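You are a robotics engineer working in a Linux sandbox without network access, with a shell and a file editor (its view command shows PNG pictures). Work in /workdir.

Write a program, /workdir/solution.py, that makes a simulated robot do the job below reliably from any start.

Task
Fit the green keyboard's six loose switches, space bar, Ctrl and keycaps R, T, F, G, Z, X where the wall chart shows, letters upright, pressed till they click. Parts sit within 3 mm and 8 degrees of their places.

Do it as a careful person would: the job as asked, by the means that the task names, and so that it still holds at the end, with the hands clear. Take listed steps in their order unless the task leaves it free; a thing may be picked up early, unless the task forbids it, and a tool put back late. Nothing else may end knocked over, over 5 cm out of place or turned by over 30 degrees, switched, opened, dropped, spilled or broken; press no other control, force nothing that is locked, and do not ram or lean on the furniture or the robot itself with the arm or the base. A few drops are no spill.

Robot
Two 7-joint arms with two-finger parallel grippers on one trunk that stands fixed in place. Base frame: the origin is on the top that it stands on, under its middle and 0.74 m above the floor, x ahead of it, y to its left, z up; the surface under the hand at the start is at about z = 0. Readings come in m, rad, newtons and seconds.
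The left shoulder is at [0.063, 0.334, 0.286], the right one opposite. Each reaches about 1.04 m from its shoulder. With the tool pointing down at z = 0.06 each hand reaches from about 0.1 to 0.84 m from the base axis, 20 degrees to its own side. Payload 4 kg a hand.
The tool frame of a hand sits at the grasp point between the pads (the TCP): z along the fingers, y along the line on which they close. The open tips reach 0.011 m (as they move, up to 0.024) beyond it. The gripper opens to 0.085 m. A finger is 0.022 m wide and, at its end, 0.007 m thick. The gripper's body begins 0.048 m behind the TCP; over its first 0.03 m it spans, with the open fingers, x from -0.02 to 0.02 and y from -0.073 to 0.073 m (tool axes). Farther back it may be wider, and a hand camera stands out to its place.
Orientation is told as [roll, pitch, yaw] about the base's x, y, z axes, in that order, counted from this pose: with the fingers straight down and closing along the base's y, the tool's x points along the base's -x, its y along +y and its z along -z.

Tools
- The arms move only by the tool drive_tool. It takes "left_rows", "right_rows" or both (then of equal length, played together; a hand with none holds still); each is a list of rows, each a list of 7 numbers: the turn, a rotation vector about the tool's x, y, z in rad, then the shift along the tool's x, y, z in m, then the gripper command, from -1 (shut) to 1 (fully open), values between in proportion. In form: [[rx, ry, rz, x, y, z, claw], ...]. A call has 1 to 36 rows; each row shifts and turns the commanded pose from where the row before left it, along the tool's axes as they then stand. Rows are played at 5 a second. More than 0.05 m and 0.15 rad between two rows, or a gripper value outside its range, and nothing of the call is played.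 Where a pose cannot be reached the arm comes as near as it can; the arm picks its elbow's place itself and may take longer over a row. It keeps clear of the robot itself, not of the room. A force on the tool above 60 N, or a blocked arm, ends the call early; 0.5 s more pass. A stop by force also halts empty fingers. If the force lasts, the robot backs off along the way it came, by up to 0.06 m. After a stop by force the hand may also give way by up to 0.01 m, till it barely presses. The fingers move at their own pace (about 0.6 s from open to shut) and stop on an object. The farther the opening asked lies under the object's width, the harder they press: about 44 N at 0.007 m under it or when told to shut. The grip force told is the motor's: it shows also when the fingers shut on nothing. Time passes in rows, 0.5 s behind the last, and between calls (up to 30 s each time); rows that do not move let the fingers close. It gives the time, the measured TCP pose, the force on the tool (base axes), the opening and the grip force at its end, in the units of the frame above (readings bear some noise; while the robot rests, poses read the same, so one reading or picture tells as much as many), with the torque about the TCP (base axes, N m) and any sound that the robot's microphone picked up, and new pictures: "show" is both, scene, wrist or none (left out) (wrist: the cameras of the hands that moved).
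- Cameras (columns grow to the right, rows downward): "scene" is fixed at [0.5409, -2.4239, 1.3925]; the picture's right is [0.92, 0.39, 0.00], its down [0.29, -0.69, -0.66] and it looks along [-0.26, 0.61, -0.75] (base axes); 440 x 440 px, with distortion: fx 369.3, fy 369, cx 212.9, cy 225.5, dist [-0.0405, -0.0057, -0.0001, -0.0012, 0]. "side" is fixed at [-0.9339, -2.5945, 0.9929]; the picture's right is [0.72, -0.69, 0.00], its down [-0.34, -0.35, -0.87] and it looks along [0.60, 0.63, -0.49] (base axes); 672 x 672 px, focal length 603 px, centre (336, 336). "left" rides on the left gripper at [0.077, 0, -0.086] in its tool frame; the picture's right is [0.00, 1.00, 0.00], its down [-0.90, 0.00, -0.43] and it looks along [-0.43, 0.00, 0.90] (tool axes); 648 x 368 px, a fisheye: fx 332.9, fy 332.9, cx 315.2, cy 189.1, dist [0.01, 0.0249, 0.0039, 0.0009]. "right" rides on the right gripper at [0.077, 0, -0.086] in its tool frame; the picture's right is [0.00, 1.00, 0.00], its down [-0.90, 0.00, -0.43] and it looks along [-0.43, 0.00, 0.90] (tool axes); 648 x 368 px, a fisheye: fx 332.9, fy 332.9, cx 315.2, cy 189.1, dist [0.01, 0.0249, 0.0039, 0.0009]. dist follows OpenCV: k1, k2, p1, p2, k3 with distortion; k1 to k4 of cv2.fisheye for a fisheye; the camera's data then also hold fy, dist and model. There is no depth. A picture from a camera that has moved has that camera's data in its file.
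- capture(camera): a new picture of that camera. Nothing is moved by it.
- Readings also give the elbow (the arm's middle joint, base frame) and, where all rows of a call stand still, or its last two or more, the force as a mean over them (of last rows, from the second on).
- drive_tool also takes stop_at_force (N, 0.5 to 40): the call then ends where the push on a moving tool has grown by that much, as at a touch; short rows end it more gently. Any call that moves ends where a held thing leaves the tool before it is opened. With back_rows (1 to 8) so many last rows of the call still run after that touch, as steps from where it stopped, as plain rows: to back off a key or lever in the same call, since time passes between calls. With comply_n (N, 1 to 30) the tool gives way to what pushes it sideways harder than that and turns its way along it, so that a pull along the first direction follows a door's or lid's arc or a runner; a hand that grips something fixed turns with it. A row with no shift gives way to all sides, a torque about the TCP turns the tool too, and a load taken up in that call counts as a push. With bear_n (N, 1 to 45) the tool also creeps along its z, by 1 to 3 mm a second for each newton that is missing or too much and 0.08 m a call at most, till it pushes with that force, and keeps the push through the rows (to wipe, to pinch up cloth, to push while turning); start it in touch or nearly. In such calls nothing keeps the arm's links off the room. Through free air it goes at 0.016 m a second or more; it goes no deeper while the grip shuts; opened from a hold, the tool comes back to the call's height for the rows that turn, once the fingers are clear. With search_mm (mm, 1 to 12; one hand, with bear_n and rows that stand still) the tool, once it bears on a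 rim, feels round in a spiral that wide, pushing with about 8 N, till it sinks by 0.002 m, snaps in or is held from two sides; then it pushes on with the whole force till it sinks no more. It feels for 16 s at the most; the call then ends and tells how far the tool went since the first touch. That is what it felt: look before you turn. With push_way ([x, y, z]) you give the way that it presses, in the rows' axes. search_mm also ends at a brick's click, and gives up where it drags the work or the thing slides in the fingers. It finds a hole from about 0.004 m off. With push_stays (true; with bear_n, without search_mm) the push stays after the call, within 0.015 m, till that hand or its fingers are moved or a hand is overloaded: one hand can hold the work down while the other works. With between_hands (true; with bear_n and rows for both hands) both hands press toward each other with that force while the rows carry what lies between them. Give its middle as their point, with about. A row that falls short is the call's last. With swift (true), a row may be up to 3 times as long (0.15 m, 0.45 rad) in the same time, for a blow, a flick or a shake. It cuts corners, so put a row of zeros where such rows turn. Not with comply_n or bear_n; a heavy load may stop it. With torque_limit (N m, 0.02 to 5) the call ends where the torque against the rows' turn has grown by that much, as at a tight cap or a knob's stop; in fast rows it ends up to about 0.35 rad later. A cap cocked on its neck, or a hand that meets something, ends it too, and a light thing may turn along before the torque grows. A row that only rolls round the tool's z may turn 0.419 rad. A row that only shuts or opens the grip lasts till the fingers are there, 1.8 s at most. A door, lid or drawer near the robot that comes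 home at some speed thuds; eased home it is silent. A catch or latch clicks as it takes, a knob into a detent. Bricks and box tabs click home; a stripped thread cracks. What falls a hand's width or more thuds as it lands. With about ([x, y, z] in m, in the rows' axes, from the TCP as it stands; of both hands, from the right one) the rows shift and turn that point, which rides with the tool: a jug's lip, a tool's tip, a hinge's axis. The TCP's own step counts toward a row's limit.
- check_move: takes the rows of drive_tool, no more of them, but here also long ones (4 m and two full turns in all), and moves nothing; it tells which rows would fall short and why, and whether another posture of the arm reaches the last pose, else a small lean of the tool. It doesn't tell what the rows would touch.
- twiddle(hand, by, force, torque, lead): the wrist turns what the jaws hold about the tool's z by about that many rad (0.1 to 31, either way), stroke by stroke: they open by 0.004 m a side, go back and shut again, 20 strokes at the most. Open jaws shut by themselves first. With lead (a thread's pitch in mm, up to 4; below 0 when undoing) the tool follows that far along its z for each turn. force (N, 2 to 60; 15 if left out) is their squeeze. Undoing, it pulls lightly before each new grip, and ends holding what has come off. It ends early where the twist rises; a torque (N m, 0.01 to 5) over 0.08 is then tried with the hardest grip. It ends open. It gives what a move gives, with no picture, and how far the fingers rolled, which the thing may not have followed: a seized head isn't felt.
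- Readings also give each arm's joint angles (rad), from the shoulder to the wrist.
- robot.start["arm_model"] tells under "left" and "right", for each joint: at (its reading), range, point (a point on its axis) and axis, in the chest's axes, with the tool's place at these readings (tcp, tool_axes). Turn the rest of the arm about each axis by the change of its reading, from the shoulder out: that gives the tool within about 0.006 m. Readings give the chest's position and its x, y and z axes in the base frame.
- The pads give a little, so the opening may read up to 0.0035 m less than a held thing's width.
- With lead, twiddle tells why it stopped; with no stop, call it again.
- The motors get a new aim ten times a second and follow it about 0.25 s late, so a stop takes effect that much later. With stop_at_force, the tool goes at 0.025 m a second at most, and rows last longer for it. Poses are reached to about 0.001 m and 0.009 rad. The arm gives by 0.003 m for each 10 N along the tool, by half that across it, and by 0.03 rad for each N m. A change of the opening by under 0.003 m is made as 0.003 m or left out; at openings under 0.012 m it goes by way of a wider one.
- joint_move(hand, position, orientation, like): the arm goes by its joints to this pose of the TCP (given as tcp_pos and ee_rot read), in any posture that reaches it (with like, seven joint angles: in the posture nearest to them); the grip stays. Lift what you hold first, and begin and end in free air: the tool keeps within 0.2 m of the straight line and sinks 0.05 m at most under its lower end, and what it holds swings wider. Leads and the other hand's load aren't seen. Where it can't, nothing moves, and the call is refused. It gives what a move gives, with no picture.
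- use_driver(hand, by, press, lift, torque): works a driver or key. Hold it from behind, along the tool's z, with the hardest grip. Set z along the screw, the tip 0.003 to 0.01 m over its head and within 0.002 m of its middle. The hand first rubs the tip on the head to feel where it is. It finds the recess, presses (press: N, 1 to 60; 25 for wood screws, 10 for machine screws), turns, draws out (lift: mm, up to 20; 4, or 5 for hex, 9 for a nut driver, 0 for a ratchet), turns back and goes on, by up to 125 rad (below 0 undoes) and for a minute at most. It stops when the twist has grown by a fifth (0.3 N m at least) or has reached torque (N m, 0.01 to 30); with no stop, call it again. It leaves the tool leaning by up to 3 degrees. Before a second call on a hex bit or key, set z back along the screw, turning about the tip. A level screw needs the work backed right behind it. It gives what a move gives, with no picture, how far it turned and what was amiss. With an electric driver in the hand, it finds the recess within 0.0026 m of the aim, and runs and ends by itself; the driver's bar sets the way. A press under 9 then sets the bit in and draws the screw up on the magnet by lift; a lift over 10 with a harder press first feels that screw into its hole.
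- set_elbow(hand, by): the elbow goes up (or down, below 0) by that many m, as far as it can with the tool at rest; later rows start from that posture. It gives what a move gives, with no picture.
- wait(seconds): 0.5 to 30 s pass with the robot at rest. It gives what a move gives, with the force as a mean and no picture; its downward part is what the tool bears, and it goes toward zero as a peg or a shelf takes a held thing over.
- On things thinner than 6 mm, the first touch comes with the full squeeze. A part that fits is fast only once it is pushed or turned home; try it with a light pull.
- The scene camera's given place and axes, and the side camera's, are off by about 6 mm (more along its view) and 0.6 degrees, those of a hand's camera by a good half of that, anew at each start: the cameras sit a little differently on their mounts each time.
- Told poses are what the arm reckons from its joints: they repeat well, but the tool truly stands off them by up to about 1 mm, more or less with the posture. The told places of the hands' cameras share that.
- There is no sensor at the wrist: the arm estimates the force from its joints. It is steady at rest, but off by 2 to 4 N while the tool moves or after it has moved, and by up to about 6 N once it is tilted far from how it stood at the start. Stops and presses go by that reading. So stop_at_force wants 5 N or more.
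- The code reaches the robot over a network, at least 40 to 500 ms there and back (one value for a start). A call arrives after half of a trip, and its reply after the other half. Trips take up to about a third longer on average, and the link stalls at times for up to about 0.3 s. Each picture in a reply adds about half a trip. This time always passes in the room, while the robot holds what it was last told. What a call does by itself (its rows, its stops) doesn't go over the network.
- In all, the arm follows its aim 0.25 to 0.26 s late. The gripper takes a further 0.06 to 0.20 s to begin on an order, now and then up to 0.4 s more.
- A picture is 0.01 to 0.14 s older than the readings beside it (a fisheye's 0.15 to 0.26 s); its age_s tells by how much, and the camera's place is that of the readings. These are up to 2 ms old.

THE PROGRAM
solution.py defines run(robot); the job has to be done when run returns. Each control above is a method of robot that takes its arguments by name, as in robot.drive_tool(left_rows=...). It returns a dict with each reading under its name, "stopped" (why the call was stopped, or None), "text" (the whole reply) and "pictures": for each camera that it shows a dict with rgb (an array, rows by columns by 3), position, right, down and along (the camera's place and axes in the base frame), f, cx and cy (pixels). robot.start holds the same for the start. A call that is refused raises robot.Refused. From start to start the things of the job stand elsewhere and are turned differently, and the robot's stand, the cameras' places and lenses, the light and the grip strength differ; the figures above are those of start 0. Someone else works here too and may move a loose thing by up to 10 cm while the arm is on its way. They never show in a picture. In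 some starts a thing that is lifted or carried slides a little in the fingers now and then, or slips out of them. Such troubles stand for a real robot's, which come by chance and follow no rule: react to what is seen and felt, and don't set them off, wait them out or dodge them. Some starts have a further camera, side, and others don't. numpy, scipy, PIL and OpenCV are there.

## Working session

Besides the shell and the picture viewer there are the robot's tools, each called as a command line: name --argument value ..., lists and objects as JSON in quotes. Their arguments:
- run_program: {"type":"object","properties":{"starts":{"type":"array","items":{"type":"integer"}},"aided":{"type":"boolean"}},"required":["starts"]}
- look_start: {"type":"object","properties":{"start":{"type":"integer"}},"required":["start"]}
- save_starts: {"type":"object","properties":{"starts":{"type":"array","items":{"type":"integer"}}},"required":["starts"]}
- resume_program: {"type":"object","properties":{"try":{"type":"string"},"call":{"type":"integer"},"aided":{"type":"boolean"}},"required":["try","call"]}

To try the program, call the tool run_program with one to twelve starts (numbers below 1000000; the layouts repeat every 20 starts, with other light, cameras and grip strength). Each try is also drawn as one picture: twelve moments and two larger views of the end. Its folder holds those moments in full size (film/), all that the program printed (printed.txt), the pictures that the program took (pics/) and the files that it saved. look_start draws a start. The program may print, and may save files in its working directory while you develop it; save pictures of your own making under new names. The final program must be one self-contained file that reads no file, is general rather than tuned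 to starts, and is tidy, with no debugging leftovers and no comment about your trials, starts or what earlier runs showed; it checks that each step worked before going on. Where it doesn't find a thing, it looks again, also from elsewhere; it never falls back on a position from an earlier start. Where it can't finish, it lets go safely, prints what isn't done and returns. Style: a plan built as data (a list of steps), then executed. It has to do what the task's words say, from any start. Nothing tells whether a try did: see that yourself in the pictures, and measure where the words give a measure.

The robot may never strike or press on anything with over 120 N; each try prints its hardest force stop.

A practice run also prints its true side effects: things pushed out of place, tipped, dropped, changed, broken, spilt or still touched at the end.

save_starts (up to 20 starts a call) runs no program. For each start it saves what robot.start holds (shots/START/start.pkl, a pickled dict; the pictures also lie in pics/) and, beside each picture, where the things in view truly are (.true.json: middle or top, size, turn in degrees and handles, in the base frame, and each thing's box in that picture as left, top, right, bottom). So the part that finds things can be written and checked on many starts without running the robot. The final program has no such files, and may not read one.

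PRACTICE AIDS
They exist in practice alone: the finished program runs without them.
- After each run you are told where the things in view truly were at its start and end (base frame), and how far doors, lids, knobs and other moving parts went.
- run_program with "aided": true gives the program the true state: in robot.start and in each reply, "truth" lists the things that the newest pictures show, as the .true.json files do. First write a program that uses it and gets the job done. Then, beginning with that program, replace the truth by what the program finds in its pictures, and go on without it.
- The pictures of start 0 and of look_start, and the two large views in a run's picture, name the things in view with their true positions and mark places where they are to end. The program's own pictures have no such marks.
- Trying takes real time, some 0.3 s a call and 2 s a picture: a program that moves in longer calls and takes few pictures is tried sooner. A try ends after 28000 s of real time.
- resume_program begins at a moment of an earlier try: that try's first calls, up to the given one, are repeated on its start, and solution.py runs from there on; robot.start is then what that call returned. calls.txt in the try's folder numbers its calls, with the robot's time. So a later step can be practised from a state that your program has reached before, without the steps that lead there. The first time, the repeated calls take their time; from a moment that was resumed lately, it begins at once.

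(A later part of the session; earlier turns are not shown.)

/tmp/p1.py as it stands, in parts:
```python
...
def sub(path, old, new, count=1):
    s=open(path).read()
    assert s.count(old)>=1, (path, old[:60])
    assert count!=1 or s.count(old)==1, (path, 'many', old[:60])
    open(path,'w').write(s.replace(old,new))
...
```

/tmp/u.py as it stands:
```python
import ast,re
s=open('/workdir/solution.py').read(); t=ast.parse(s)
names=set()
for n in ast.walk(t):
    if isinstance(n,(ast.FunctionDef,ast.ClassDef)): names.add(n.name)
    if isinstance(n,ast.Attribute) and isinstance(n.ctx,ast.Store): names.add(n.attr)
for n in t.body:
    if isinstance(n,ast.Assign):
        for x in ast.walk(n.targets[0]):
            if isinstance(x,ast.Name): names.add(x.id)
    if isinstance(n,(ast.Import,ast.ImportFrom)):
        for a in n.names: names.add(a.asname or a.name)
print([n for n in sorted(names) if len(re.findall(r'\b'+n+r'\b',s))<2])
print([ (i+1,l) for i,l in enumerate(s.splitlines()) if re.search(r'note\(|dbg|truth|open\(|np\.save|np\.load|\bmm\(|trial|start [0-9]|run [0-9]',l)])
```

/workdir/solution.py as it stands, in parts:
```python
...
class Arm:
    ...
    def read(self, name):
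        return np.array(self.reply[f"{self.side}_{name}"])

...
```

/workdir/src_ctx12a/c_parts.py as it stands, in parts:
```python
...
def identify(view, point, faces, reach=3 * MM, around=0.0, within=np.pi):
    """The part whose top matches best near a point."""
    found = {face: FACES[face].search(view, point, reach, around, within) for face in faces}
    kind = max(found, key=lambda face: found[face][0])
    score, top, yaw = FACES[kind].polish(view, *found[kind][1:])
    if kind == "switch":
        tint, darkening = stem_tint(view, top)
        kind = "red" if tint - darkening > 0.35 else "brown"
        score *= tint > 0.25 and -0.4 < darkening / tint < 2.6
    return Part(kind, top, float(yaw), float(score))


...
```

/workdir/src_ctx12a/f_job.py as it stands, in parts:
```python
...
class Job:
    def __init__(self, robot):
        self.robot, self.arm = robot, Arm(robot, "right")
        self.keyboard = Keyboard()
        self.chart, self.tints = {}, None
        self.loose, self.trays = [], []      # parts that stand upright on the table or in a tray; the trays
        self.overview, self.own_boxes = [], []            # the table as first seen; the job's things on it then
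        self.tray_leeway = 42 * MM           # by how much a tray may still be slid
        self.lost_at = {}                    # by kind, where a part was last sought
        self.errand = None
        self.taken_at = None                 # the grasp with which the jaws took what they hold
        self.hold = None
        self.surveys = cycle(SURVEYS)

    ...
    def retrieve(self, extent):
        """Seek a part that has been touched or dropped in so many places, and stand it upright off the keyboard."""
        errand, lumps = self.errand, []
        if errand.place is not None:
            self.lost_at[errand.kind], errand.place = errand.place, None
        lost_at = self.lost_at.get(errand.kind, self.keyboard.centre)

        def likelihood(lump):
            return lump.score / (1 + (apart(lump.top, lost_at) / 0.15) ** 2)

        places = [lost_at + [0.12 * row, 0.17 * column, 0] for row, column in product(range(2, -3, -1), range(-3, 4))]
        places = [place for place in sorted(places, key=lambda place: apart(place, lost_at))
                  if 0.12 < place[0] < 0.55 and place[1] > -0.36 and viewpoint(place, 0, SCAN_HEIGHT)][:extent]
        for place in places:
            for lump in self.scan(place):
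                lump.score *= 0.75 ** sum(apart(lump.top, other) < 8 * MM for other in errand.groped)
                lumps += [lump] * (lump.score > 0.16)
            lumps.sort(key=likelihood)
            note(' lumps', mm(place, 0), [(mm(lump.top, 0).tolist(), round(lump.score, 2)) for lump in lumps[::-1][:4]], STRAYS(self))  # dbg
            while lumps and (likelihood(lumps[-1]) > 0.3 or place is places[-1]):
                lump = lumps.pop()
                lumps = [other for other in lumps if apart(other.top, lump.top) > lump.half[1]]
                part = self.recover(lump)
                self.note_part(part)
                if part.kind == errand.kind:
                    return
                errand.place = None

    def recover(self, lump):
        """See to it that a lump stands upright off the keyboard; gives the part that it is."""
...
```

```bash
cd /workdir; cat > /tmp/e15.py <<'E'
exec(open('/tmp/p1.py').read())
sub('src/c_parts.py','tint - darkening > 0.35','tint - darkening > 0.5')
sub('src/f_job.py','''                if part.kind == errand.kind:
                    return
                errand.place = None
''','''                if part.kind == errand.kind:
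                    self.lost_at.pop(errand.kind, None)
                    return
                errand.place = None
''')
sub('src/f_job.py','# by kind, where a part was last sought','# by kind, where a part that is still missing was lost')
E
python /tmp/e15.py; sh mk.sh final; python chk.py | tail -1; python /tmp/u.py; diff src_ctx12a/final_solution.txt solution.py; rm -rf src_ctx12b; cp -r src src_ctx12b; cp solution.py src_ctx12b/final_solution.txt; md5sum solution.py
```

```text
[] 2029
['__str__', 'run']
[]
694c694
<         kind = "red" if tint - darkening > 0.35 else "brown"
---
>         kind = "red" if tint - darkening > 0.5 else "brown"
1266c1266
<         self.lost_at = {}                    # by kind, where a part was last sought
---
>         self.lost_at = {}                    # by kind, where a part that is still missing was lost
1721a1722
>                     self.lost_at.pop(errand.kind, None)
2a0e81242a018764bf297f6fb4cdf37d  solution.py
```

run_program --starts '[191,192,193,194,195,196,197,198,199,200,201,202]'

```text
start 191: the program ran to its end; ended at 1251 s after 702 calls; force stops 0; side effects: none; picture: runs/033_start191/film.png
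truly, at the start (base frame, m): red key switch middle [0.36, 0.095, 0.01], turned -129.0 degrees; red key switch middle [0.358, 0.06, 0.01], turned -107.0 degrees; red key switch middle [0.357, 0.028, 0.01], turned -96.0 degrees; red key switch middle [0.393, 0.092, 0.01], turned -80.0 degrees; brown key switch middle [0.391, 0.061, 0.01], turned -83.0 degrees; brown key switch middle [0.389, 0.025, 0.01], turned -85.0 degrees; letter keycap middle [0.339, 0.262, 0.009], turned -73.0 degrees; letter keycap middle [0.336, 0.226, 0.009], turned -99.0 degrees; letter keycap middle [0.334, 0.194, 0.009], turned -78.0 degrees; letter keycap middle [0.374, 0.259, 0.009], turned -93.0 degrees; letter keycap middle [0.373, 0.224, 0.009], turned -77.0 degrees; letter keycap middle [0.368, 0.188, 0.009], turned -84.0 degrees; space bar middle [0.206, -0.15, 0.005], turned 56.0 degrees; control keycap middle [0.415, -0.033, 0.005], turned -72.0 degrees; kettle lid middle [0.561, 0.455, 0.215], turned to -0.0 degrees (shut 0.0, open 82.0); kettle middle [0.56, 0.427, 0.114], turned -90.0 degrees
truly, at the end (base frame, m): red key switch middle [0.267, 0.054, 0.014], turned -88.0 degrees; red key switch middle [0.267, 0.073, 0.014], turned -88.0 degrees; red key switch middle [0.266, 0.092, 0.014], turned -88.0 degrees; red key switch middle [0.269, 0.026, 0.014], turned -88.0 degrees; brown key switch middle [0.27, -0.003, 0.014], turned -88.0 degrees; brown key switch middle [0.246, 0.101, 0.014], turned -88.0 degrees; letter keycap middle [0.243, 0.196, 0.028], turned -86.0 degrees; letter keycap middle [0.243, 0.177, 0.028], turned -88.0 degrees; letter keycap middle [0.217, 0.193, 0.026], turned -88.0 degrees; letter keycap middle [0.225, 0.171, 0.028], turned -88.0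 degrees; letter keycap middle [0.203, 0.237, 0.028], turned -87.0 degrees; letter keycap middle [0.204, 0.218, 0.028], turned -88.0 degrees; space bar middle [0.187, 0.158, 0.028], turned 89.0 degrees; control keycap middle [0.182, 0.277, 0.028], turned -91.0 degrees; home key socket middle [0.27, -0.003, 0.007], slid to -0.0 (shut 0.0, open 0.0); page up key socket middle [0.251, -0.003, 0.007], slid to -0.0 (shut 0.0, open 0.0)
truly, parts that move: kettle lid turns from 0 (shut) to 82 (open) degrees: -0 at the start, -0 to -0 on the way, -0 at the end; desk fan vanes turns from 0 (shut) to 180 (open) degrees: 0 at the start, 0 to 0 on the way, 0 at the end; volume down button slides from 0 (shut) to 2 (open) mm: -0 at the start, -0 to -0 on the way, -0 at the end; page down key socket slides from 0 (shut) to 0 (open) mm: -0 at the start, -0 to -0 on the way, -0 at the end; page up key socket slides from 0 (shut) to 0 (open) mm: -0 at the start, -0 to -0 on the way, -0 at the end; switch stem slides from 0 (shut) to 3 (open) mm: -0 at the start, -0 to 3.2 on the way, -0 at the end; back key socket slides from 0 (shut) to 0 (open) mm: -0 at the start, -0 to -0 on the way, -0 at the end; backslash key socket slides from 0 (shut) to 0 (open) mm: -0 at the start, -0 to -0 on the way, -0 at the end
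fit the brown switch on Home: the brown is no longer where it was
fit the F keycap: the right arm stopped: stopped in row 8 (right hand): the held thing left the tool
fit the F keycap: the fingers cannot get down the sides of the part
fit the F keycap: the fingers cannot get down the sides of the part
fit the F keycap: the fingers cannot get down the sides of the part
fit the F keycap: the fingers cannot get down the sides of the part
Not done: fit the F keycap

start 192: the program ran to its end; ended at 1058 s after 645 calls; force stops 0; side effects: none; picture: runs/033_start192/film.png
truly, at the start (base frame, m): red key switch middle [0.336, 0.031, 0.01], turned -123.0 degrees; red key switch middle [0.337, -0.004, 0.01], turned -102.0 degrees; red key switch middle [0.339, -0.036, 0.01], turned -91.0 degrees; red key switch middle [0.368, 0.031, 0.01], turned -74.0 degrees; brown key switch middle [0.369, 0.0, 0.01], turned -77.0 degrees; brown key switch middle [0.371, -0.036, 0.01], turned -79.0 degrees; letter keycap middle [0.338, 0.173, 0.009], turned -69.0 degrees; letter keycap middle [0.337, 0.137, 0.009], turned -94.0 degrees; letter keycap middle [0.338, 0.105, 0.009], turned -73.0 degrees; letter keycap middle [0.373, 0.173, 0.009], turned -89.0 degrees; letter keycap middle [0.374, 0.138, 0.009], turned -73.0 degrees; letter keycap middle [0.373, 0.102, 0.009], turned -79.0 degrees; space bar middle [0.222, -0.207, 0.005], turned -157.0 degrees; control keycap middle [0.176, -0.128, 0.005], turned -36.0 degrees; kettle lid middle [0.561, 0.404, 0.215], turned to -0.0 degrees (shut 0.0, open 82.0); lid middle [0.66, 0.2, 0.21], turned -90.0 degrees
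truly, at the end (base frame, m): red key switch middle [0.264, 0.044, 0.014], turned -88.0 degrees; red key switch middle [0.265, 0.025, 0.014], turned -88.0 degrees; red key switch middle [0.266, 0.006, 0.014], turned -88.0 degrees; red key switch middle [0.267, -0.022, 0.014], turned -88.0 degrees; brown key switch middle [0.268, -0.051, 0.014], turned -88.0 degrees; brown key switch middle [0.245, 0.053, 0.014], turned -88.0 degrees; letter keycap middle [0.241, 0.148, 0.028], turned -87.0 degrees; letter keycap middle [0.242, 0.129, 0.028], turned -88.0 degrees; letter keycap middle [0.222, 0.142, 0.028], turned -89.0 degrees; letter keycap middle [0.223, 0.123, 0.028], turned -89.0 degrees; letter keycap middle [0.201, 0.189, 0.028], turned -88.0 degrees; letter keycap middle [0.202, 0.17, 0.028], turned -88.0 degrees; space bar middle [0.185, 0.11, 0.028], turned -91.0 degrees; control keycap middle [0.18, 0.228, 0.028], turned -91.0 degrees; home key socket middle [0.268, -0.051, 0.007], slid to -0.0 (shut 0.0, open 0.0); page up key socket middle [0.249, -0.051, 0.007], slid to -0.0 (shut 0.0, open 0.0)
truly, parts that move: kettle lid turns from 0 (shut) to 82 (open) degrees: -0 at the start, -0 to -0 on the way, -0 at the end; desk fan vanes turns from 0 (shut) to 180 (open) degrees: 0 at the start, 0 to 0 on the way, 0 at the end; page up key socket slides from 0 (shut) to 0 (open) mm: -0 at the start, -0 to -0 on the way, -0 at the end; page down key socket slides from 0 (shut) to 0 (open) mm: -0 at the start, -0 to -0 on the way, -0 at the end; back key socket slides from 0 (shut) to 0 (open) mm: -0 at the start, -0 to -0 on the way, -0 at the end; backslash key socket slides from 0 (shut) to 0 (open) mm: -0 at the start, -0 to -0 on the way, -0 at the end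; quote key socket slides from 0 (shut) to 0 (open) mm: -0 at the start, -0 to -0 on the way, -0 at the end; close bracket key socket slides from 0 (shut) to 0 (open) mm: -0 at the start, -0 to -0 on the way, -0 at the end
All parts are fitted.

start 193: the program ran to its end; ended at 1115 s after 632 calls; force stops 0; side effects: none; picture: runs/033_start193/film.png
truly, at the start (base frame, m): red key switch middle [0.385, 0.054, 0.01], turned -122.0 degrees; red key switch middle [0.386, 0.02, 0.01], turned -101.0 degrees; red key switch middle [0.389, -0.013, 0.01], turned -90.0 degrees; red key switch middle [0.417, 0.055, 0.01], turned -73.0 degrees; brown key switch middle [0.419, 0.025, 0.01], turned -76.0 degrees; brown key switch middle [0.421, -0.012, 0.01], turned -78.0 degrees; letter keycap middle [0.383, 0.237, 0.009], turned -61.0 degrees; letter keycap middle [0.387, 0.201, 0.009], turned -87.0 degrees; letter keycap middle [0.392, 0.169, 0.009], turned -66.0 degrees; letter keycap middle [0.418, 0.241, 0.009], turned -81.0 degrees; letter keycap middle [0.423, 0.207, 0.009], turned -66.0 degrees; letter keycap middle [0.426, 0.171, 0.009], turned -72.0 degrees; space bar middle [0.397, -0.151, 0.005], turned -40.0 degrees; control keycap middle [0.233, -0.24, 0.005], turned 151.0 degrees; kettle lid middle [0.611, 0.404, 0.215], turned to -0.0 degrees (shut 0.0, open 82.0); kettle middle [0.61, 0.376, 0.114], turned -90.0 degrees
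truly, at the end (base frame, m): red key switch middle [0.314, 0.044, 0.014], turned -88.0 degrees; red key switch middle [0.316, 0.006, 0.014], turned -87.0 degrees; red key switch middle [0.317, -0.022, 0.014], turned -87.0 degrees; red key switch middle [0.315, 0.025, 0.014], turned -87.0 degrees; brown key switch middle [0.318, -0.051, 0.014], turned -87.0 degrees; brown key switch middle [0.295, 0.053, 0.014], turned -87.0 degrees; letter keycap middle [0.291, 0.148, 0.028], turned -85.0 degrees; letter keycap middle [0.291, 0.129, 0.028], turned -87.0 degrees; letter keycap middle [0.272, 0.142, 0.028], turned -88.0 degrees; letter keycap middle [0.273, 0.123, 0.028], turned -89.0 degrees; letter keycap middle [0.251, 0.189, 0.028], turned -88.0 degrees; letter keycap middle [0.252, 0.17, 0.028], turned -87.0 degrees; space bar middle [0.235, 0.11, 0.028], turned -90.0 degrees; control keycap middle [0.23, 0.228, 0.028], turned -90.0 degrees; home key socket middle [0.318, -0.051, 0.007], slid to -0.0 (shut 0.0, open 0.0); page up key socket middle [0.299, -0.052, 0.007], slid to -0.0 (shut 0.0, open 0.0)
truly, parts that move: kettle lid turns from 0 (shut) to 82 (open) degrees: -0 at the start, -0 to -0 on the way, -0 at the end; desk fan vanes turns from 0 (shut) to 180 (open) degrees: 0 at the start, 0 to 0 on the way, 0 at the end; right key socket slides from 0 (shut) to 0 (open) mm: -0 at the start, -0 to -0 on the way, -0 at the end; end key socket slides from 0 (shut) to 0 (open) mm: -0 at the start, -0 to -0 on the way, -0 at the end; switch stem slides from 0 (shut) to 3 (open) mm: -0 at the start, -0 to 3.2 on the way, -0 at the end; back key socket slides from 0 (shut) to 0 (open) mm: -0 at the start, -0 to 0.3 on the way, -0 at the end; home key socket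 slides from 0 (shut) to 0 (open) mm: -0 at the start, -0 to -0 on the way, -0 at the end; quote key socket slides from 0 (shut) to 0 (open) mm: -0 at the start, -0 to -0 on the way, -0 at the end
fit the G keycap: something is in the fingers' way
All parts are fitted.

start 194: the program ran to its end; ended at 1183 s after 708 calls; force stops 0; side effects: none; picture: runs/033_start194/film.png
truly, at the start (base frame, m): red key switch middle [0.388, 0.019, 0.01], turned -118.0 degrees; red key switch middle [0.392, -0.015, 0.01], turned -96.0 degrees; red key switch middle [0.398, -0.047, 0.01], turned -85.0 degrees; red key switch middle [0.42, 0.023, 0.01], turned -69.0 degrees; brown key switch middle [0.424, -0.007, 0.01], turned -72.0 degrees; brown key switch middle [0.429, -0.043, 0.01], turned -74.0 degrees; letter keycap middle [0.381, 0.169, 0.009], turned -70.0 degrees; letter keycap middle [0.379, 0.133, 0.009], turned -96.0 degrees; letter keycap middle [0.379, 0.101, 0.009], turned -75.0 degrees; letter keycap middle [0.416, 0.168, 0.009], turned -90.0 degrees; letter keycap middle [0.416, 0.133, 0.009], turned -75.0 degrees; letter keycap middle [0.414, 0.097, 0.009], turned -81.0 degrees; space bar middle [0.349, -0.217, 0.005], turned 128.0 degrees; control keycap middle [0.365, -0.129, 0.005], turned 86.0 degrees; kettle lid middle [0.611, 0.355, 0.215], turned to -0.0 degrees (shut 0.0, open 82.0); kettle middle [0.61, 0.327, 0.114], turned -90.0 degrees
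truly, at the end (base frame, m): red key switch middle [0.313, -0.005, 0.014], turned -88.0 degrees; red key switch middle [0.313, -0.024, 0.014], turned -88.0 degrees; red key switch middle [0.314, -0.042, 0.014], turned -88.0 degrees; red key switch middle [0.315, -0.071, 0.014], turned -88.0 degrees; brown key switch middle [0.316, -0.099, 0.014], turned -88.0 degrees; brown key switch middle [0.293, 0.004, 0.014], turned -88.0 degrees; letter keycap middle [0.29, 0.099, 0.028], turned -88.0 degrees; letter keycap middle [0.291, 0.08, 0.028], turned -88.0 degrees; letter keycap middle [0.271, 0.094, 0.028], turned -87.0 degrees; letter keycap middle [0.272, 0.075, 0.028], turned -88.0 degrees; letter keycap middle [0.25, 0.141, 0.028], turned -88.0 degrees; letter keycap middle [0.251, 0.122, 0.028], turned -88.0 degrees; space bar middle [0.234, 0.062, 0.028], turned 89.0 degrees; control keycap middle [0.23, 0.18, 0.028], turned -91.0 degrees; home key socket middle [0.316, -0.099, 0.007], slid to -0.0 (shut 0.0, open 0.0); page up key socket middle [0.297, -0.1, 0.007], slid to -0.0 (shut 0.0, open 0.0)
truly, parts that move: kettle lid turns from 0 (shut) to 82 (open) degrees: -0 at the start, -0 to -0 on the way, -0 at the end; home key socket slides from 0 (shut) to 0 (open) mm: -0 at the start, -0 to -0 on the way, -0 at the end; right key socket slides from 0 (shut) to 0 (open) mm: -0 at the start, -0 to -0 on the way, -0 at the end; end key socket slides from 0 (shut) to 0 (open) mm: -0 at the start, -0 to -0 on the way, -0 at the end; back key socket slides from 0 (shut) to 0 (open) mm: -0 at the start, -0 to -0 on the way, -0 at the end; backslash key socket slides from 0 (shut) to 0 (open) mm: -0 at the start, -0 to -0 on the way, -0 at the end; quote key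 socket slides from 0 (shut) to 0 (open) mm: -0 at the start, -0 to -0 on the way, -0 at the end; shift key socket slides from 0 (shut) to 0 (open) mm: -0 at the start, -0 to -0 on the way, -0 at the end
fit the R keycap: it does not sit on its key
All parts are fitted.

start 195: the program ran to its end; ended at 1932 s after 1315 calls; force stops 0; side effects: none; picture: runs/033_start195/film.png
truly, at the start (base frame, m): red key switch middle [0.4, -0.013, 0.01], turned -132.0 degrees; red key switch middle [0.396, -0.048, 0.01], turned -110.0 degrees; red key switch middle [0.394, -0.08, 0.01], turned -99.0 degrees; red key switch middle [0.433, -0.018, 0.01], turned -83.0 degrees; brown key switch middle [0.429, -0.048, 0.01], turned -86.0 degrees; brown key switch middle [0.425, -0.084, 0.01], turned -88.0 degrees; letter keycap middle [0.389, 0.162, 0.009], turned -73.0 degrees; letter keycap middle [0.386, 0.126, 0.009], turned -99.0 degrees; letter keycap middle [0.384, 0.094, 0.009], turned -78.0 degrees; letter keycap middle [0.424, 0.159, 0.009], turned -93.0 degrees; letter keycap middle [0.423, 0.124, 0.009], turned -77.0 degrees; letter keycap middle [0.418, 0.088, 0.009], turned -84.0 degrees; space bar middle [0.287, -0.212, 0.005], turned 65.0 degrees; control keycap middle [0.324, -0.347, 0.005], turned 83.0 degrees; kettle lid middle [0.611, 0.355, 0.215], turned to -0.0 degrees (shut 0.0, open 82.0); lid middle [0.71, 0.15, 0.21], turned -90.0 degrees
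truly, at the end (base frame, m): red key switch middle [0.316, -0.025, 0.014], turned -87.0 degrees; red key switch middle [0.315, -0.006, 0.014], turned -87.0 degrees; red key switch middle [0.316, -0.044, 0.014], turned -88.0 degrees; red key switch middle [0.318, -0.073, 0.014], turned 2.0 degrees; brown key switch middle [0.319, -0.101, 0.014], turned -87.0 degrees; brown key switch middle [0.295, 0.002, 0.014], turned -87.0 degrees; letter keycap middle [0.291, 0.097, 0.028], turned -88.0 degrees; letter keycap middle [0.292, 0.078, 0.028], turned -88.0 degrees; letter keycap middle [0.272, 0.092, 0.028], turned -88.0 degrees; letter keycap middle [0.273, 0.073, 0.028], turned -88.0 degrees; letter keycap middle [0.251, 0.138, 0.028], turned -88.0 degrees; letter keycap middle [0.254, 0.062, 0.029], turned -67.0 degrees; space bar middle [0.236, 0.059, 0.028], turned -91.0 degrees; control keycap middle [0.23, 0.178, 0.028], turned -90.0 degrees; home key socket middle [0.319, -0.101, 0.007], slid to -0.0 (shut 0.0, open 0.0); page up key socket middle [0.3, -0.102, 0.007], slid to -0.0 (shut 0.0, open 0.0)
truly, parts that move: kettle lid turns from 0 (shut) to 82 (open) degrees: -0 at the start, -0 to -0 on the way, -0 at the end; desk fan vanes turns from 0 (shut) to 180 (open) degrees: 0 at the start, 0 to 0 on the way, 0 at the end; home key socket slides from 0 (shut) to 0 (open) mm: -0 at the start, -0 to -0 on the way, -0 at the end; right key socket slides from 0 (shut) to 0 (open) mm: -0 at the start, -0 to -0 on the way, -0 at the end; end key socket slides from 0 (shut) to 0 (open) mm: -0 at the start, -0 to -0 on the way, -0 at the end; switch stem slides from 0 (shut) to 3 (open) mm: -0 at the start, -0 to 3.2 on the way, -0 at the end; back key socket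 slides from 0 (shut) to 0 (open) mm: -0 at the start, -0 to -0 on the way, -0 at the end; backslash key socket slides from 0 (shut) to 0 (open) mm: -0 at the start, -0 to -0 on the way, -0 at the end
fit the red switch on Back: the right arm stopped: stopped in row 5 (right hand): the held thing left the tool
fit the red switch on Back: the right arm stopped: stopped in row 8 (right hand): the held thing left the tool
fit the red switch on Back: the right arm stopped: stopped in row 9 (right hand): the held thing left the tool
fit the X keycap: the right arm stopped: stopped in row 11 (right hand): the held thing left the tool
fit the X keycap: the fingers cannot get down the sides of the part
fit the X keycap: the fingers cannot get down the sides of the part
fit the X keycap: the fingers cannot get down the sides of the part
fit the X keycap: the fingers cannot get down the sides of the part
Not done: fit the X keycap

start 196: the program ran to its end; ended at 990 s after 636 calls; force stops 0; side effects: none; picture: runs/033_start196/film.png
truly, at the start (base frame, m): red key switch middle [0.339, 0.054, 0.01], turned -119.0 degrees; red key switch middle [0.342, 0.02, 0.01], turned -97.0 degrees; red key switch middle [0.347, -0.012, 0.01], turned -86.0 degrees; red key switch middle [0.371, 0.057, 0.01], turned -70.0 degrees; brown key switch middle [0.374, 0.027, 0.01], turned -73.0 degrees; brown key switch middle [0.379, -0.009, 0.01], turned -75.0 degrees; letter keycap middle [0.339, 0.207, 0.009], turned -69.0 degrees; letter keycap middle [0.338, 0.171, 0.009], turned -95.0 degrees; letter keycap middle [0.339, 0.139, 0.009], turned -74.0 degrees; letter keycap middle [0.374, 0.207, 0.009], turned -89.0 degrees; letter keycap middle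 [0.375, 0.172, 0.009], turned -73.0 degrees; letter keycap middle [0.373, 0.136, 0.009], turned -80.0 degrees; space bar middle [0.243, -0.214, 0.005], turned -173.0 degrees; control keycap middle [0.352, -0.099, 0.005], turned 108.0 degrees; kettle lid middle [0.561, 0.404, 0.215], turned to -0.0 degrees (shut 0.0, open 82.0); lid middle [0.66, 0.2, 0.21], turned -90.0 degrees
truly, at the end (base frame, m): red key switch middle [0.265, 0.044, 0.014], turned -88.0 degrees; red key switch middle [0.266, 0.025, 0.014], turned -88.0 degrees; red key switch middle [0.267, 0.006, 0.014], turned -88.0 degrees; red key switch middle [0.268, -0.023, 0.014], turned -88.0 degrees; brown key switch middle [0.269, -0.051, 0.014], turned -88.0 degrees; brown key switch middle [0.246, 0.053, 0.014], turned -88.0 degrees; letter keycap middle [0.241, 0.147, 0.028], turned -87.0 degrees; letter keycap middle [0.242, 0.128, 0.028], turned -88.0 degrees; letter keycap middle [0.223, 0.142, 0.028], turned -88.0 degrees; letter keycap middle [0.223, 0.123, 0.028], turned -88.0 degrees; letter keycap middle [0.202, 0.188, 0.028], turned -88.0 degrees; letter keycap middle [0.202, 0.169, 0.028], turned -87.0 degrees; space bar middle [0.186, 0.109, 0.028], turned -91.0 degrees; control keycap middle [0.181, 0.228, 0.028], turned -90.0 degrees; home key socket middle [0.269, -0.051, 0.007], slid to -0.0 (shut 0.0, open 0.0); page up key socket middle [0.25, -0.052, 0.007], slid to -0.0 (shut 0.0, open 0.0)
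truly, parts that move: kettle lid turns from 0 (shut) to 82 (open) degrees: -0 at the start, -0 to -0 on the way, -0 at the end; desk fan vanes turns from 0 (shut) to 180 (open) degrees: 0 at the start, 0 to 0 on the way, 0 at the end; page up key socket slides from 0 (shut) to 0 (open) mm: -0 at the start, -0 to -0 on the way, -0 at the end; page down key socket slides from 0 (shut) to 0 (open) mm: -0 at the start, -0 to -0 on the way, -0 at the end; switch stem slides from 0 (shut) to 3 (open) mm: -0 at the start, -0 to 3.2 on the way, -0 at the end; back key socket slides from 0 (shut) to 0 (open) mm: -0 at the start, -0 to 0.1 on the way, 0.1 at the end; backslash key socket slides from 0 (shut) to 0 (open) mm: -0 at the start, -0 to -0 on the way, -0 at the end; quote key socket slides from 0 (shut) to 0 (open) mm: -0 at the start, -0 to -0 on the way, -0 at the end
fit the red switch on =: something is in the fingers' way
All parts are fitted.

start 197: the program ran to its end; ended at 1020 s after 640 calls; force stops 0; side effects: none; picture: runs/033_start197/film.png
truly, at the start (base frame, m): red key switch middle [0.387, 0.049, 0.01], turned -107.0 degrees; red key switch middle [0.397, 0.016, 0.01], turned -85.0 degrees; red key switch middle [0.409, -0.015, 0.01], turned -74.0 degrees; red key switch middle [0.418, 0.058, 0.01], turned -58.0 degrees; brown key switch middle [0.427, 0.029, 0.01], turned -61.0 degrees; brown key switch middle [0.439, -0.005, 0.01], turned -63.0 degrees; letter keycap middle [0.376, 0.257, 0.009], turned -67.0 degrees; letter keycap middle [0.376, 0.221, 0.009], turned -93.0 degrees; letter keycap middle [0.378, 0.189, 0.009], turned -72.0 degrees; letter keycap middle [0.411, 0.258, 0.009], turned -87.0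 degrees; letter keycap middle [0.413, 0.223, 0.009], turned -72.0 degrees; letter keycap middle [0.412, 0.187, 0.009], turned -78.0 degrees; space bar middle [0.337, -0.144, 0.005], turned -49.0 degrees; control keycap middle [0.228, -0.138, 0.005], turned 26.0 degrees; kettle lid middle [0.611, 0.454, 0.215], turned to -0.0 degrees (shut 0.0, open 82.0); mug middle [0.375, 0.405, 0.048], turned -105.0 degrees
truly, at the end (base frame, m): red key switch middle [0.314, 0.094, 0.014], turned -88.0 degrees; red key switch middle [0.315, 0.075, 0.014], turned -88.0 degrees; red key switch middle [0.316, 0.056, 0.014], turned -88.0 degrees; red key switch middle [0.317, 0.027, 0.014], turned -88.0 degrees; brown key switch middle [0.318, -0.001, 0.014], turned -88.0 degrees; brown key switch middle [0.295, 0.102, 0.014], turned -88.0 degrees; letter keycap middle [0.291, 0.197, 0.028], turned -90.0 degrees; letter keycap middle [0.292, 0.178, 0.028], turned -90.0 degrees; letter keycap middle [0.272, 0.192, 0.028], turned -88.0 degrees; letter keycap middle [0.273, 0.173, 0.028], turned -89.0 degrees; letter keycap middle [0.252, 0.238, 0.028], turned -88.0 degrees; letter keycap middle [0.252, 0.219, 0.028], turned -88.0 degrees; space bar middle [0.236, 0.159, 0.028], turned -91.0 degrees; control keycap middle [0.231, 0.278, 0.028], turned -91.0 degrees; home key socket middle [0.318, -0.001, 0.007], slid to -0.0 (shut 0.0, open 0.0); page up key socket middle [0.299, -0.002, 0.007], slid to -0.0 (shut 0.0, open 0.0)
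truly, parts that move: kettle lid turns from 0 (shut) to 82 (open) degrees: -0 at the start, -0 to -0 on the way, -0 at the end; home key socket slides from 0 (shut) to 0 (open) mm: -0 at the start, -0 to -0 on the way, -0 at the end; page up key socket slides from 0 (shut) to 0 (open) mm: -0 at the start, -0 to -0 on the way, -0 at the end; volume down button slides from 0 (shut) to 2 (open) mm: -0 at the start, -0 to -0 on the way, -0 at the end; right key socket slides from 0 (shut) to 0 (open) mm: -0 at the start, -0 to -0 on the way, -0 at the end; end key socket slides from 0 (shut) to 0 (open) mm: -0 at the start, -0 to -0 on the way, -0 at the end; switch stem slides from 0 (shut) to 3 (open) mm: -0 at the start, -0 to 3.2 on the way, -0 at the end; back key socket slides from 0 (shut) to 0 (open) mm: -0 at the start, -0 to 0.3 on the way, -0 at the end
fit the brown switch on O: the jaws did not close on the part
All parts are fitted.

start 198: the program ran to its end; ended at 1131 s after 701 calls; force stops 0; side effects: none; picture: runs/033_start198/film.png
truly, at the start (base frame, m): red key switch middle [0.376, 0.145, 0.01], turned -125.0 degrees; red key switch middle [0.376, 0.11, 0.01], turned -103.0 degrees; red key switch middle [0.378, 0.078, 0.01], turned -92.0 degrees; red key switch middle [0.408, 0.145, 0.01], turned -75.0 degrees; brown key switch middle [0.409, 0.114, 0.01], turned -79.0 degrees; brown key switch middle [0.409, 0.078, 0.01], turned -81.0 degrees; letter keycap middle [0.379, 0.301, 0.009], turned -63.0 degrees; letter keycap middle [0.382, 0.265, 0.009], turned -89.0 degrees; letter keycap middle [0.385, 0.233, 0.009], turned -68.0 degrees; letter keycap middle [0.414, 0.304, 0.009], turned -83.0 degrees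; letter keycap middle [0.418, 0.269, 0.009], turned -68.0 degrees; letter keycap middle [0.42, 0.233, 0.009], turned -74.0 degrees; space bar middle [0.303, -0.205, 0.005], turned -21.0 degrees; control keycap middle [0.223, -0.022, 0.005], turned 141.0 degrees; kettle lid middle [0.611, 0.504, 0.215], turned to -0.0 degrees (shut 0.0, open 82.0); mug middle [0.375, 0.455, 0.048], turned -105.0 degrees
truly, at the end (base frame, m): red key switch middle [0.317, 0.081, 0.014], turned -88.0 degrees; red key switch middle [0.315, 0.128, 0.014], turned -88.0 degrees; red key switch middle [0.314, 0.147, 0.014], turned -88.0 degrees; red key switch middle [0.316, 0.109, 0.014], turned -88.0 degrees; brown key switch middle [0.295, 0.156, 0.014], turned -88.0 degrees; brown key switch middle [0.319, 0.052, 0.014], turned -88.0 degrees; letter keycap middle [0.291, 0.251, 0.028], turned -88.0 degrees; letter keycap middle [0.292, 0.232, 0.028], turned -87.0 degrees; letter keycap middle [0.272, 0.245, 0.028], turned -88.0 degrees; letter keycap middle [0.273, 0.226, 0.028], turned -88.0 degrees; letter keycap middle [0.251, 0.292, 0.028], turned -87.0 degrees; letter keycap middle [0.252, 0.273, 0.028], turned -89.0 degrees; space bar middle [0.236, 0.213, 0.028], turned -90.0 degrees; control keycap middle [0.231, 0.331, 0.028], turned -91.0 degrees; home key socket middle [0.319, 0.052, 0.007], slid to -0.0 (shut 0.0, open 0.0); page up key socket middle [0.3, 0.051, 0.007], slid to -0.0 (shut 0.0, open 0.0)
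truly, parts that move: kettle lid turns from 0 (shut) to 82 (open) degrees: -0 at the start, -0 to -0 on the way, -0 at the end; home key socket slides from 0 (shut) to 0 (open) mm: -0 at the start, -0 to 0.3 on the way, -0 at the end; back key socket slides from 0 (shut) to 0 (open) mm: -0 at the start, -0 to -0 on the way, -0 at the end; volume down button slides from 0 (shut) to 2 (open) mm: -0 at the start, -0 to -0 on the way, -0 at the end; channel down button slides from 0 (shut) to 2 (open) mm: -0 at the start, -0 to -0 on the way, -0 at the end; right key socket slides from 0 (shut) to 0 (open) mm: -0 at the start, -0 to -0 on the way, -0 at the end; end key socket slides from 0 (shut) to 0 (open) mm: -0 at the start, -0 to -0 on the way, -0 at the end; comma key socket slides from 0 (shut) to 0 (open) mm: -0 at the start, -0 to -0 on the way, -0 at the end
fit the Space keycap: Space did not click home
fit the R keycap: the right arm stopped: stopped in row 7 (right hand): the held thing left the tool
fit the F keycap: something is in the fingers' way
All parts are fitted.

start 199: the program ran to its end; ended at 949 s after 621 calls; force stops 0; side effects: none; picture: runs/033_start199/film.png
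truly, at the start (base frame, m): red key switch middle [0.326, 0.062, 0.01], turned -124.0 degrees; red key switch middle [0.327, 0.027, 0.01], turned -102.0 degrees; red key switch middle [0.329, -0.005, 0.01], turned -91.0 degrees; red key switch middle [0.359, 0.062, 0.01], turned -74.0 degrees; brown key switch middle [0.359, 0.031, 0.01], turned -78.0 degrees; brown key switch middle [0.361, -0.005, 0.01], turned -80.0 degrees; letter keycap middle [0.337, 0.202, 0.009], turned -73.0 degrees; letter keycap middle [0.333, 0.166, 0.009], turned -99.0 degrees; letter keycap middle [0.331, 0.134, 0.009], turned -78.0 degrees; letter keycap middle [0.372, 0.199, 0.009], turned -93.0 degrees; letter keycap middle [0.37, 0.164, 0.009], turned -78.0 degrees; letter keycap middle [0.365, 0.128, 0.009], turned -84.0 degrees; space bar middle [0.319, -0.215, 0.005], turned -83.0 degrees; control keycap middle [0.208, -0.175, 0.005], turned -127.0 degrees; kettle lid middle [0.561, 0.404, 0.215], turned to -0.0 degrees (shut 0.0, open 82.0); lid middle [0.66, 0.2, 0.21], turned -90.0 degrees
truly, at the end (base frame, m): red key switch middle [0.265, 0.006, 0.014], turned -87.0 degrees; red key switch middle [0.264, 0.025, 0.014], turned -87.0 degrees; red key switch middle [0.263, 0.044, 0.014], turned -87.0 degrees; red key switch middle [0.266, -0.023, 0.014], turned -87.0 degrees; brown key switch middle [0.244, 0.052, 0.014], turned -87.0 degrees; brown key switch middle [0.268, -0.051, 0.014], turned -87.0 degrees; letter keycap middle [0.239, 0.147, 0.028], turned -88.0 degrees; letter keycap middle [0.24, 0.128, 0.028], turned -89.0 degrees; letter keycap middle [0.22, 0.141, 0.028], turned -87.0 degrees; letter keycap middle [0.221, 0.122, 0.028], turned -87.0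 degrees; letter keycap middle [0.199, 0.188, 0.028], turned -85.0 degrees; letter keycap middle [0.2, 0.169, 0.028], turned -89.0 degrees; space bar middle [0.184, 0.109, 0.028], turned -90.0 degrees; control keycap middle [0.178, 0.227, 0.028], turned -90.0 degrees; home key socket middle [0.268, -0.051, 0.007], slid to -0.0 (shut 0.0, open 0.0); page up key socket middle [0.249, -0.052, 0.007], slid to -0.0 (shut 0.0, open 0.0)
truly, parts that move: kettle lid turns from 0 (shut) to 82 (open) degrees: -0 at the start, -0 to -0 on the way, -0 at the end; desk fan vanes turns from 0 (shut) to 180 (open) degrees: 0 at the start, 0 to 0 on the way, 0 at the end; page down key socket slides from 0 (shut) to 0 (open) mm: -0 at the start, -0 to -0 on the way, -0 at the end; page up key socket slides from 0 (shut) to 0 (open) mm: -0 at the start, -0 to -0 on the way, -0 at the end; back key socket slides from 0 (shut) to 0 (open) mm: -0 at the start, -0 to 0.3 on the way, -0 at the end; backslash key socket slides from 0 (shut) to 0 (open) mm: -0 at the start, -0 to -0 on the way, -0 at the end; quote key socket slides from 0 (shut) to 0 (open) mm: -0 at the start, -0 to -0 on the way, -0 at the end; shift key socket slides from 0 (shut) to 0 (open) mm: -0 at the start, -0 to -0 on the way, -0 at the end
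All parts are fitted.

start 200: the program ran to its end; ended at 993 s after 632 calls; force stops 0; side effects: none; picture: runs/033_start200/film.png
truly, at the start (base frame, m): red key switch middle [0.388, 0.069, 0.01], turned -118.0 degrees; red key switch middle [0.392, 0.035, 0.01], turned -96.0 degrees; red key switch middle [0.398, 0.003, 0.01], turned -85.0 degrees; red key switch middle [0.42, 0.073, 0.01], turned -69.0 degrees; brown key switch middle [0.424, 0.042, 0.01], turned -72.0 degrees; brown key switch middle [0.429, 0.006, 0.01], turned -74.0 degrees; letter keycap middle [0.384, 0.22, 0.009], turned -73.0 degrees; letter keycap middle [0.38, 0.184, 0.009], turned -99.0 degrees; letter keycap middle [0.379, 0.151, 0.009], turned -78.0 degrees; letter keycap middle [0.419, 0.217, 0.009], turned -93.0 degrees; letter keycap middle [0.417, 0.182, 0.009], turned -77.0 degrees; letter keycap middle [0.413, 0.146, 0.009], turned -84.0 degrees; space bar middle [0.442, -0.115, 0.005], turned -39.0 degrees; control keycap middle [0.331, -0.145, 0.005], turned 2.0 degrees; kettle lid middle [0.611, 0.404, 0.215], turned to -0.0 degrees (shut 0.0, open 82.0); keycap middle [0.52, -0.03, 0.028], turned -81.0 degrees
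truly, at the end (base frame, m): red key switch middle [0.316, 0.025, 0.014], turned -88.0 degrees; red key switch middle [0.315, 0.044, 0.014], turned -88.0 degrees; red key switch middle [0.316, 0.006, 0.014], turned -88.0 degrees; red key switch middle [0.317, -0.023, 0.014], turned -88.0 degrees; brown key switch middle [0.319, -0.051, 0.014], turned -88.0 degrees; brown key switch middle [0.296, 0.053, 0.014], turned -88.0 degrees; letter keycap middle [0.292, 0.148, 0.028], turned -89.0 degrees; letter keycap middle [0.293, 0.129, 0.028], turned -88.0 degrees; letter keycap middle [0.273, 0.142, 0.028], turned -87.0 degrees; letter keycap middle [0.274, 0.123, 0.028], turned -88.0 degrees; letter keycap middle [0.252, 0.189, 0.028], turned -89.0 degrees; letter keycap middle [0.253, 0.17, 0.028], turned -87.0 degrees; space bar middle [0.236, 0.11, 0.028], turned -91.0 degrees; control keycap middle [0.232, 0.229, 0.028], turned -91.0 degrees; home key socket middle [0.319, -0.051, 0.007], slid to -0.0 (shut 0.0, open 0.0); page up key socket middle [0.3, -0.052, 0.007], slid to -0.0 (shut 0.0, open 0.0)
truly, parts that move: kettle lid turns from 0 (shut) to 82 (open) degrees: -0 at the start, -0 to -0 on the way, -0 at the end; desk fan vanes turns from 0 (shut) to 180 (open) degrees: 0 at the start, 0 to 0 on the way, 0 at the end; right key socket slides from 0 (shut) to 0 (open) mm: -0 at the start, -0 to -0 on the way, -0 at the end; end key socket slides from 0 (shut) to 0 (open) mm: -0 at the start, -0 to -0 on the way, -0 at the end; back key socket slides from 0 (shut) to 0 (open) mm: -0 at the start, -0 to -0 on the way, -0 at the end; home key socket slides from 0 (shut) to 0 (open) mm: -0 at the start, -0 to 0.3 on the way, -0 at the end; quote key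 socket slides from 0 (shut) to 0 (open) mm: -0 at the start, -0 to -0 on the way, -0 at the end; close bracket key socket slides from 0 (shut) to 0 (open) mm: -0 at the start, -0 to -0 on the way, -0 at the end
All parts are fitted.

start 201: the program ran to its end; ended at 890 s after 554 calls; force stops 0; side effects: none; picture: runs/033_start201/film.png
truly, at the start (base frame, m): red key switch middle [0.394, 0.019, 0.01], turned -123.0 degrees; red key switch middle [0.395, -0.016, 0.01], turned -101.0 degrees; red key switch middle [0.399, -0.048, 0.01], turned -90.0 degrees; red key switch middle [0.426, 0.02, 0.01], turned -73.0 degrees; brown key switch middle [0.428, -0.011, 0.01], turned -76.0 degrees; brown key switch middle [0.43, -0.047, 0.01], turned -79.0 degrees; letter keycap middle [0.381, 0.187, 0.009], turned -65.0 degrees; letter keycap middle [0.383, 0.151, 0.009], turned -91.0 degrees; letter keycap middle [0.385, 0.118, 0.009], turned -70.0 degrees; letter keycap middle [0.416, 0.189, 0.009], turned -85.0 degrees; letter keycap middle [0.42, 0.154, 0.009], turned -70.0 degrees; letter keycap middle [0.42, 0.118, 0.009], turned -76.0 degrees; space bar middle [0.383, -0.214, 0.005], turned 96.0 degrees; control keycap middle [0.274, -0.163, 0.005], turned -98.0 degrees; kettle lid middle [0.611, 0.355, 0.215], turned to -0.0 degrees (shut 0.0, open 82.0); keycap middle [0.52, -0.08, 0.028], turned -81.0 degrees
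truly, at the end (base frame, m): red key switch middle [0.315, -0.008, 0.014], turned -87.0 degrees; red key switch middle [0.317, -0.046, 0.014], turned -87.0 degrees; red key switch middle [0.318, -0.074, 0.014], turned -87.0 degrees; red key switch middle [0.316, -0.027, 0.014], turned -87.0 degrees; brown key switch middle [0.319, -0.102, 0.014], turned -87.0 degrees; brown key switch middle [0.295, 0.001, 0.014], turned -87.0 degrees; letter keycap middle [0.291, 0.096, 0.028], turned -88.0 degrees; letter keycap middle [0.292, 0.077, 0.028], turned -88.0 degrees; letter keycap middle [0.273, 0.09, 0.028], turned -88.0 degrees; letter keycap middle [0.273, 0.071, 0.028], turned -88.0 degrees; letter keycap middle [0.251, 0.137, 0.028], turned -87.0 degrees; letter keycap middle [0.252, 0.118, 0.028], turned -88.0 degrees; space bar middle [0.236, 0.058, 0.028], turned 89.0 degrees; control keycap middle [0.231, 0.177, 0.028], turned -90.0 degrees; home key socket middle [0.319, -0.102, 0.007], slid to -0.0 (shut 0.0, open 0.0); page up key socket middle [0.3, -0.103, 0.007], slid to -0.0 (shut 0.0, open 0.0)
truly, parts that move: kettle lid turns from 0 (shut) to 82 (open) degrees: -0 at the start, -0 to -0 on the way, -0 at the end; home key socket slides from 0 (shut) to 0 (open) mm: -0 at the start, -0 to -0 on the way, -0 at the end; right key socket slides from 0 (shut) to 0 (open) mm: -0 at the start, -0 to -0 on the way, -0 at the end; end key socket slides from 0 (shut) to 0 (open) mm: -0 at the start, -0 to -0 on the way, -0 at the end; back key socket slides from 0 (shut) to 0 (open) mm: -0 at the start, -0 to -0 on the way, -0 at the end; quote key socket slides from 0 (shut) to 0 (open) mm: -0 at the start, -0 to -0 on the way, -0 at the end; enter key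 socket slides from 0 (shut) to 0 (open) mm: -0 at the start, -0 to -0 on the way, -0 at the end; shift key socket slides from 0 (shut) to 0 (open) mm: -0 at the start, -0 to -0 on the way, -0 at the end
All parts are fitted.

start 202: the program ran to its end; ended at 1138 s after 640 calls; force stops 0; side effects: none; picture: runs/033_start202/film.png
truly, at the start (base frame, m): red key switch middle [0.332, 0.058, 0.01], turned -121.0 degrees; red key switch middle [0.334, 0.023, 0.01], turned -100.0 degrees; red key switch middle [0.337, -0.009, 0.01], turned -89.0 degrees; red key switch middle [0.364, 0.059, 0.01], turned -72.0 degrees; brown key switch middle [0.366, 0.029, 0.01], turned -75.0 degrees; brown key switch middle [0.369, -0.007, 0.01], turned -77.0 degrees; letter keycap middle [0.341, 0.223, 0.009], turned -72.0 degrees; letter keycap middle [0.338, 0.187, 0.009], turned -98.0 degrees; letter keycap middle [0.337, 0.155, 0.009], turned -77.0 degrees; letter keycap middle [0.376, 0.221, 0.009], turned -92.0 degrees; letter keycap middle [0.375, 0.186, 0.009], turned -77.0 degrees; letter keycap middle [0.371, 0.15, 0.009], turned -83.0 degrees; space bar middle [0.264, -0.179, 0.005], turned 64.0 degrees; control keycap middle [0.188, -0.232, 0.005], turned -57.0 degrees; kettle lid middle [0.561, 0.404, 0.215], turned to -0.0 degrees (shut 0.0, open 82.0); kettle middle [0.56, 0.376, 0.114], turned -90.0 degrees
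truly, at the end (base frame, m): red key switch middle [0.265, 0.029, 0.014], turned -88.0 degrees; red key switch middle [0.264, 0.048, 0.014], turned -87.0 degrees; red key switch middle [0.266, 0.01, 0.014], turned -88.0 degrees; red key switch middle [0.267, -0.019, 0.014], turned -88.0 degrees; brown key switch middle [0.269, -0.047, 0.014], turned -88.0 degrees; brown key switch middle [0.245, 0.056, 0.014], turned -88.0 degrees; letter keycap middle [0.241, 0.151, 0.028], turned -86.0 degrees; letter keycap middle [0.242, 0.132, 0.028], turned -86.0 degrees; letter keycap middle [0.222, 0.146, 0.028], turned -88.0 degrees; letter keycap middle [0.223, 0.127, 0.028], turned -88.0 degrees; letter keycap middle [0.201, 0.192, 0.028], turned -89.0 degrees; letter keycap middle [0.202, 0.173, 0.028], turned -87.0 degrees; space bar middle [0.186, 0.113, 0.028], turned 89.0 degrees; control keycap middle [0.18, 0.232, 0.028], turned -91.0 degrees; home key socket middle [0.269, -0.047, 0.007], slid to -0.0 (shut 0.0, open 0.0); page up key socket middle [0.25, -0.048, 0.007], slid to -0.0 (shut 0.0, open 0.0)
truly, parts that move: kettle lid turns from 0 (shut) to 82 (open) degrees: -0 at the start, -0 to -0 on the way, -0 at the end; desk fan vanes turns from 0 (shut) to 180 (open) degrees: 0 at the start, 0 to 0 on the way, 0 at the end; page up key socket slides from 0 (shut) to 0 (open) mm: -0 at the start, -0 to -0 on the way, -0 at the end; page down key socket slides from 0 (shut) to 0 (open) mm: -0 at the start, -0 to -0 on the way, -0 at the end; switch stem slides from 0 (shut) to 3 (open) mm: -0 at the start, -0 to 3.2 on the way, -0 at the end; back key socket slides from 0 (shut) to 0 (open) mm: -0 at the start, -0 to 0.1 on the way, 0.1 at the end; backslash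 key socket slides from 0 (shut) to 0 (open) mm: -0 at the start, -0 to -0 on the way, -0 at the end; quote key socket slides from 0 (shut) to 0 (open) mm: -0 at the start, -0 to -0 on the way, -0 at the end
fit the T keycap: the right arm stopped: stopped in row 2 (right hand): the held thing left the tool
All parts are fitted.
```

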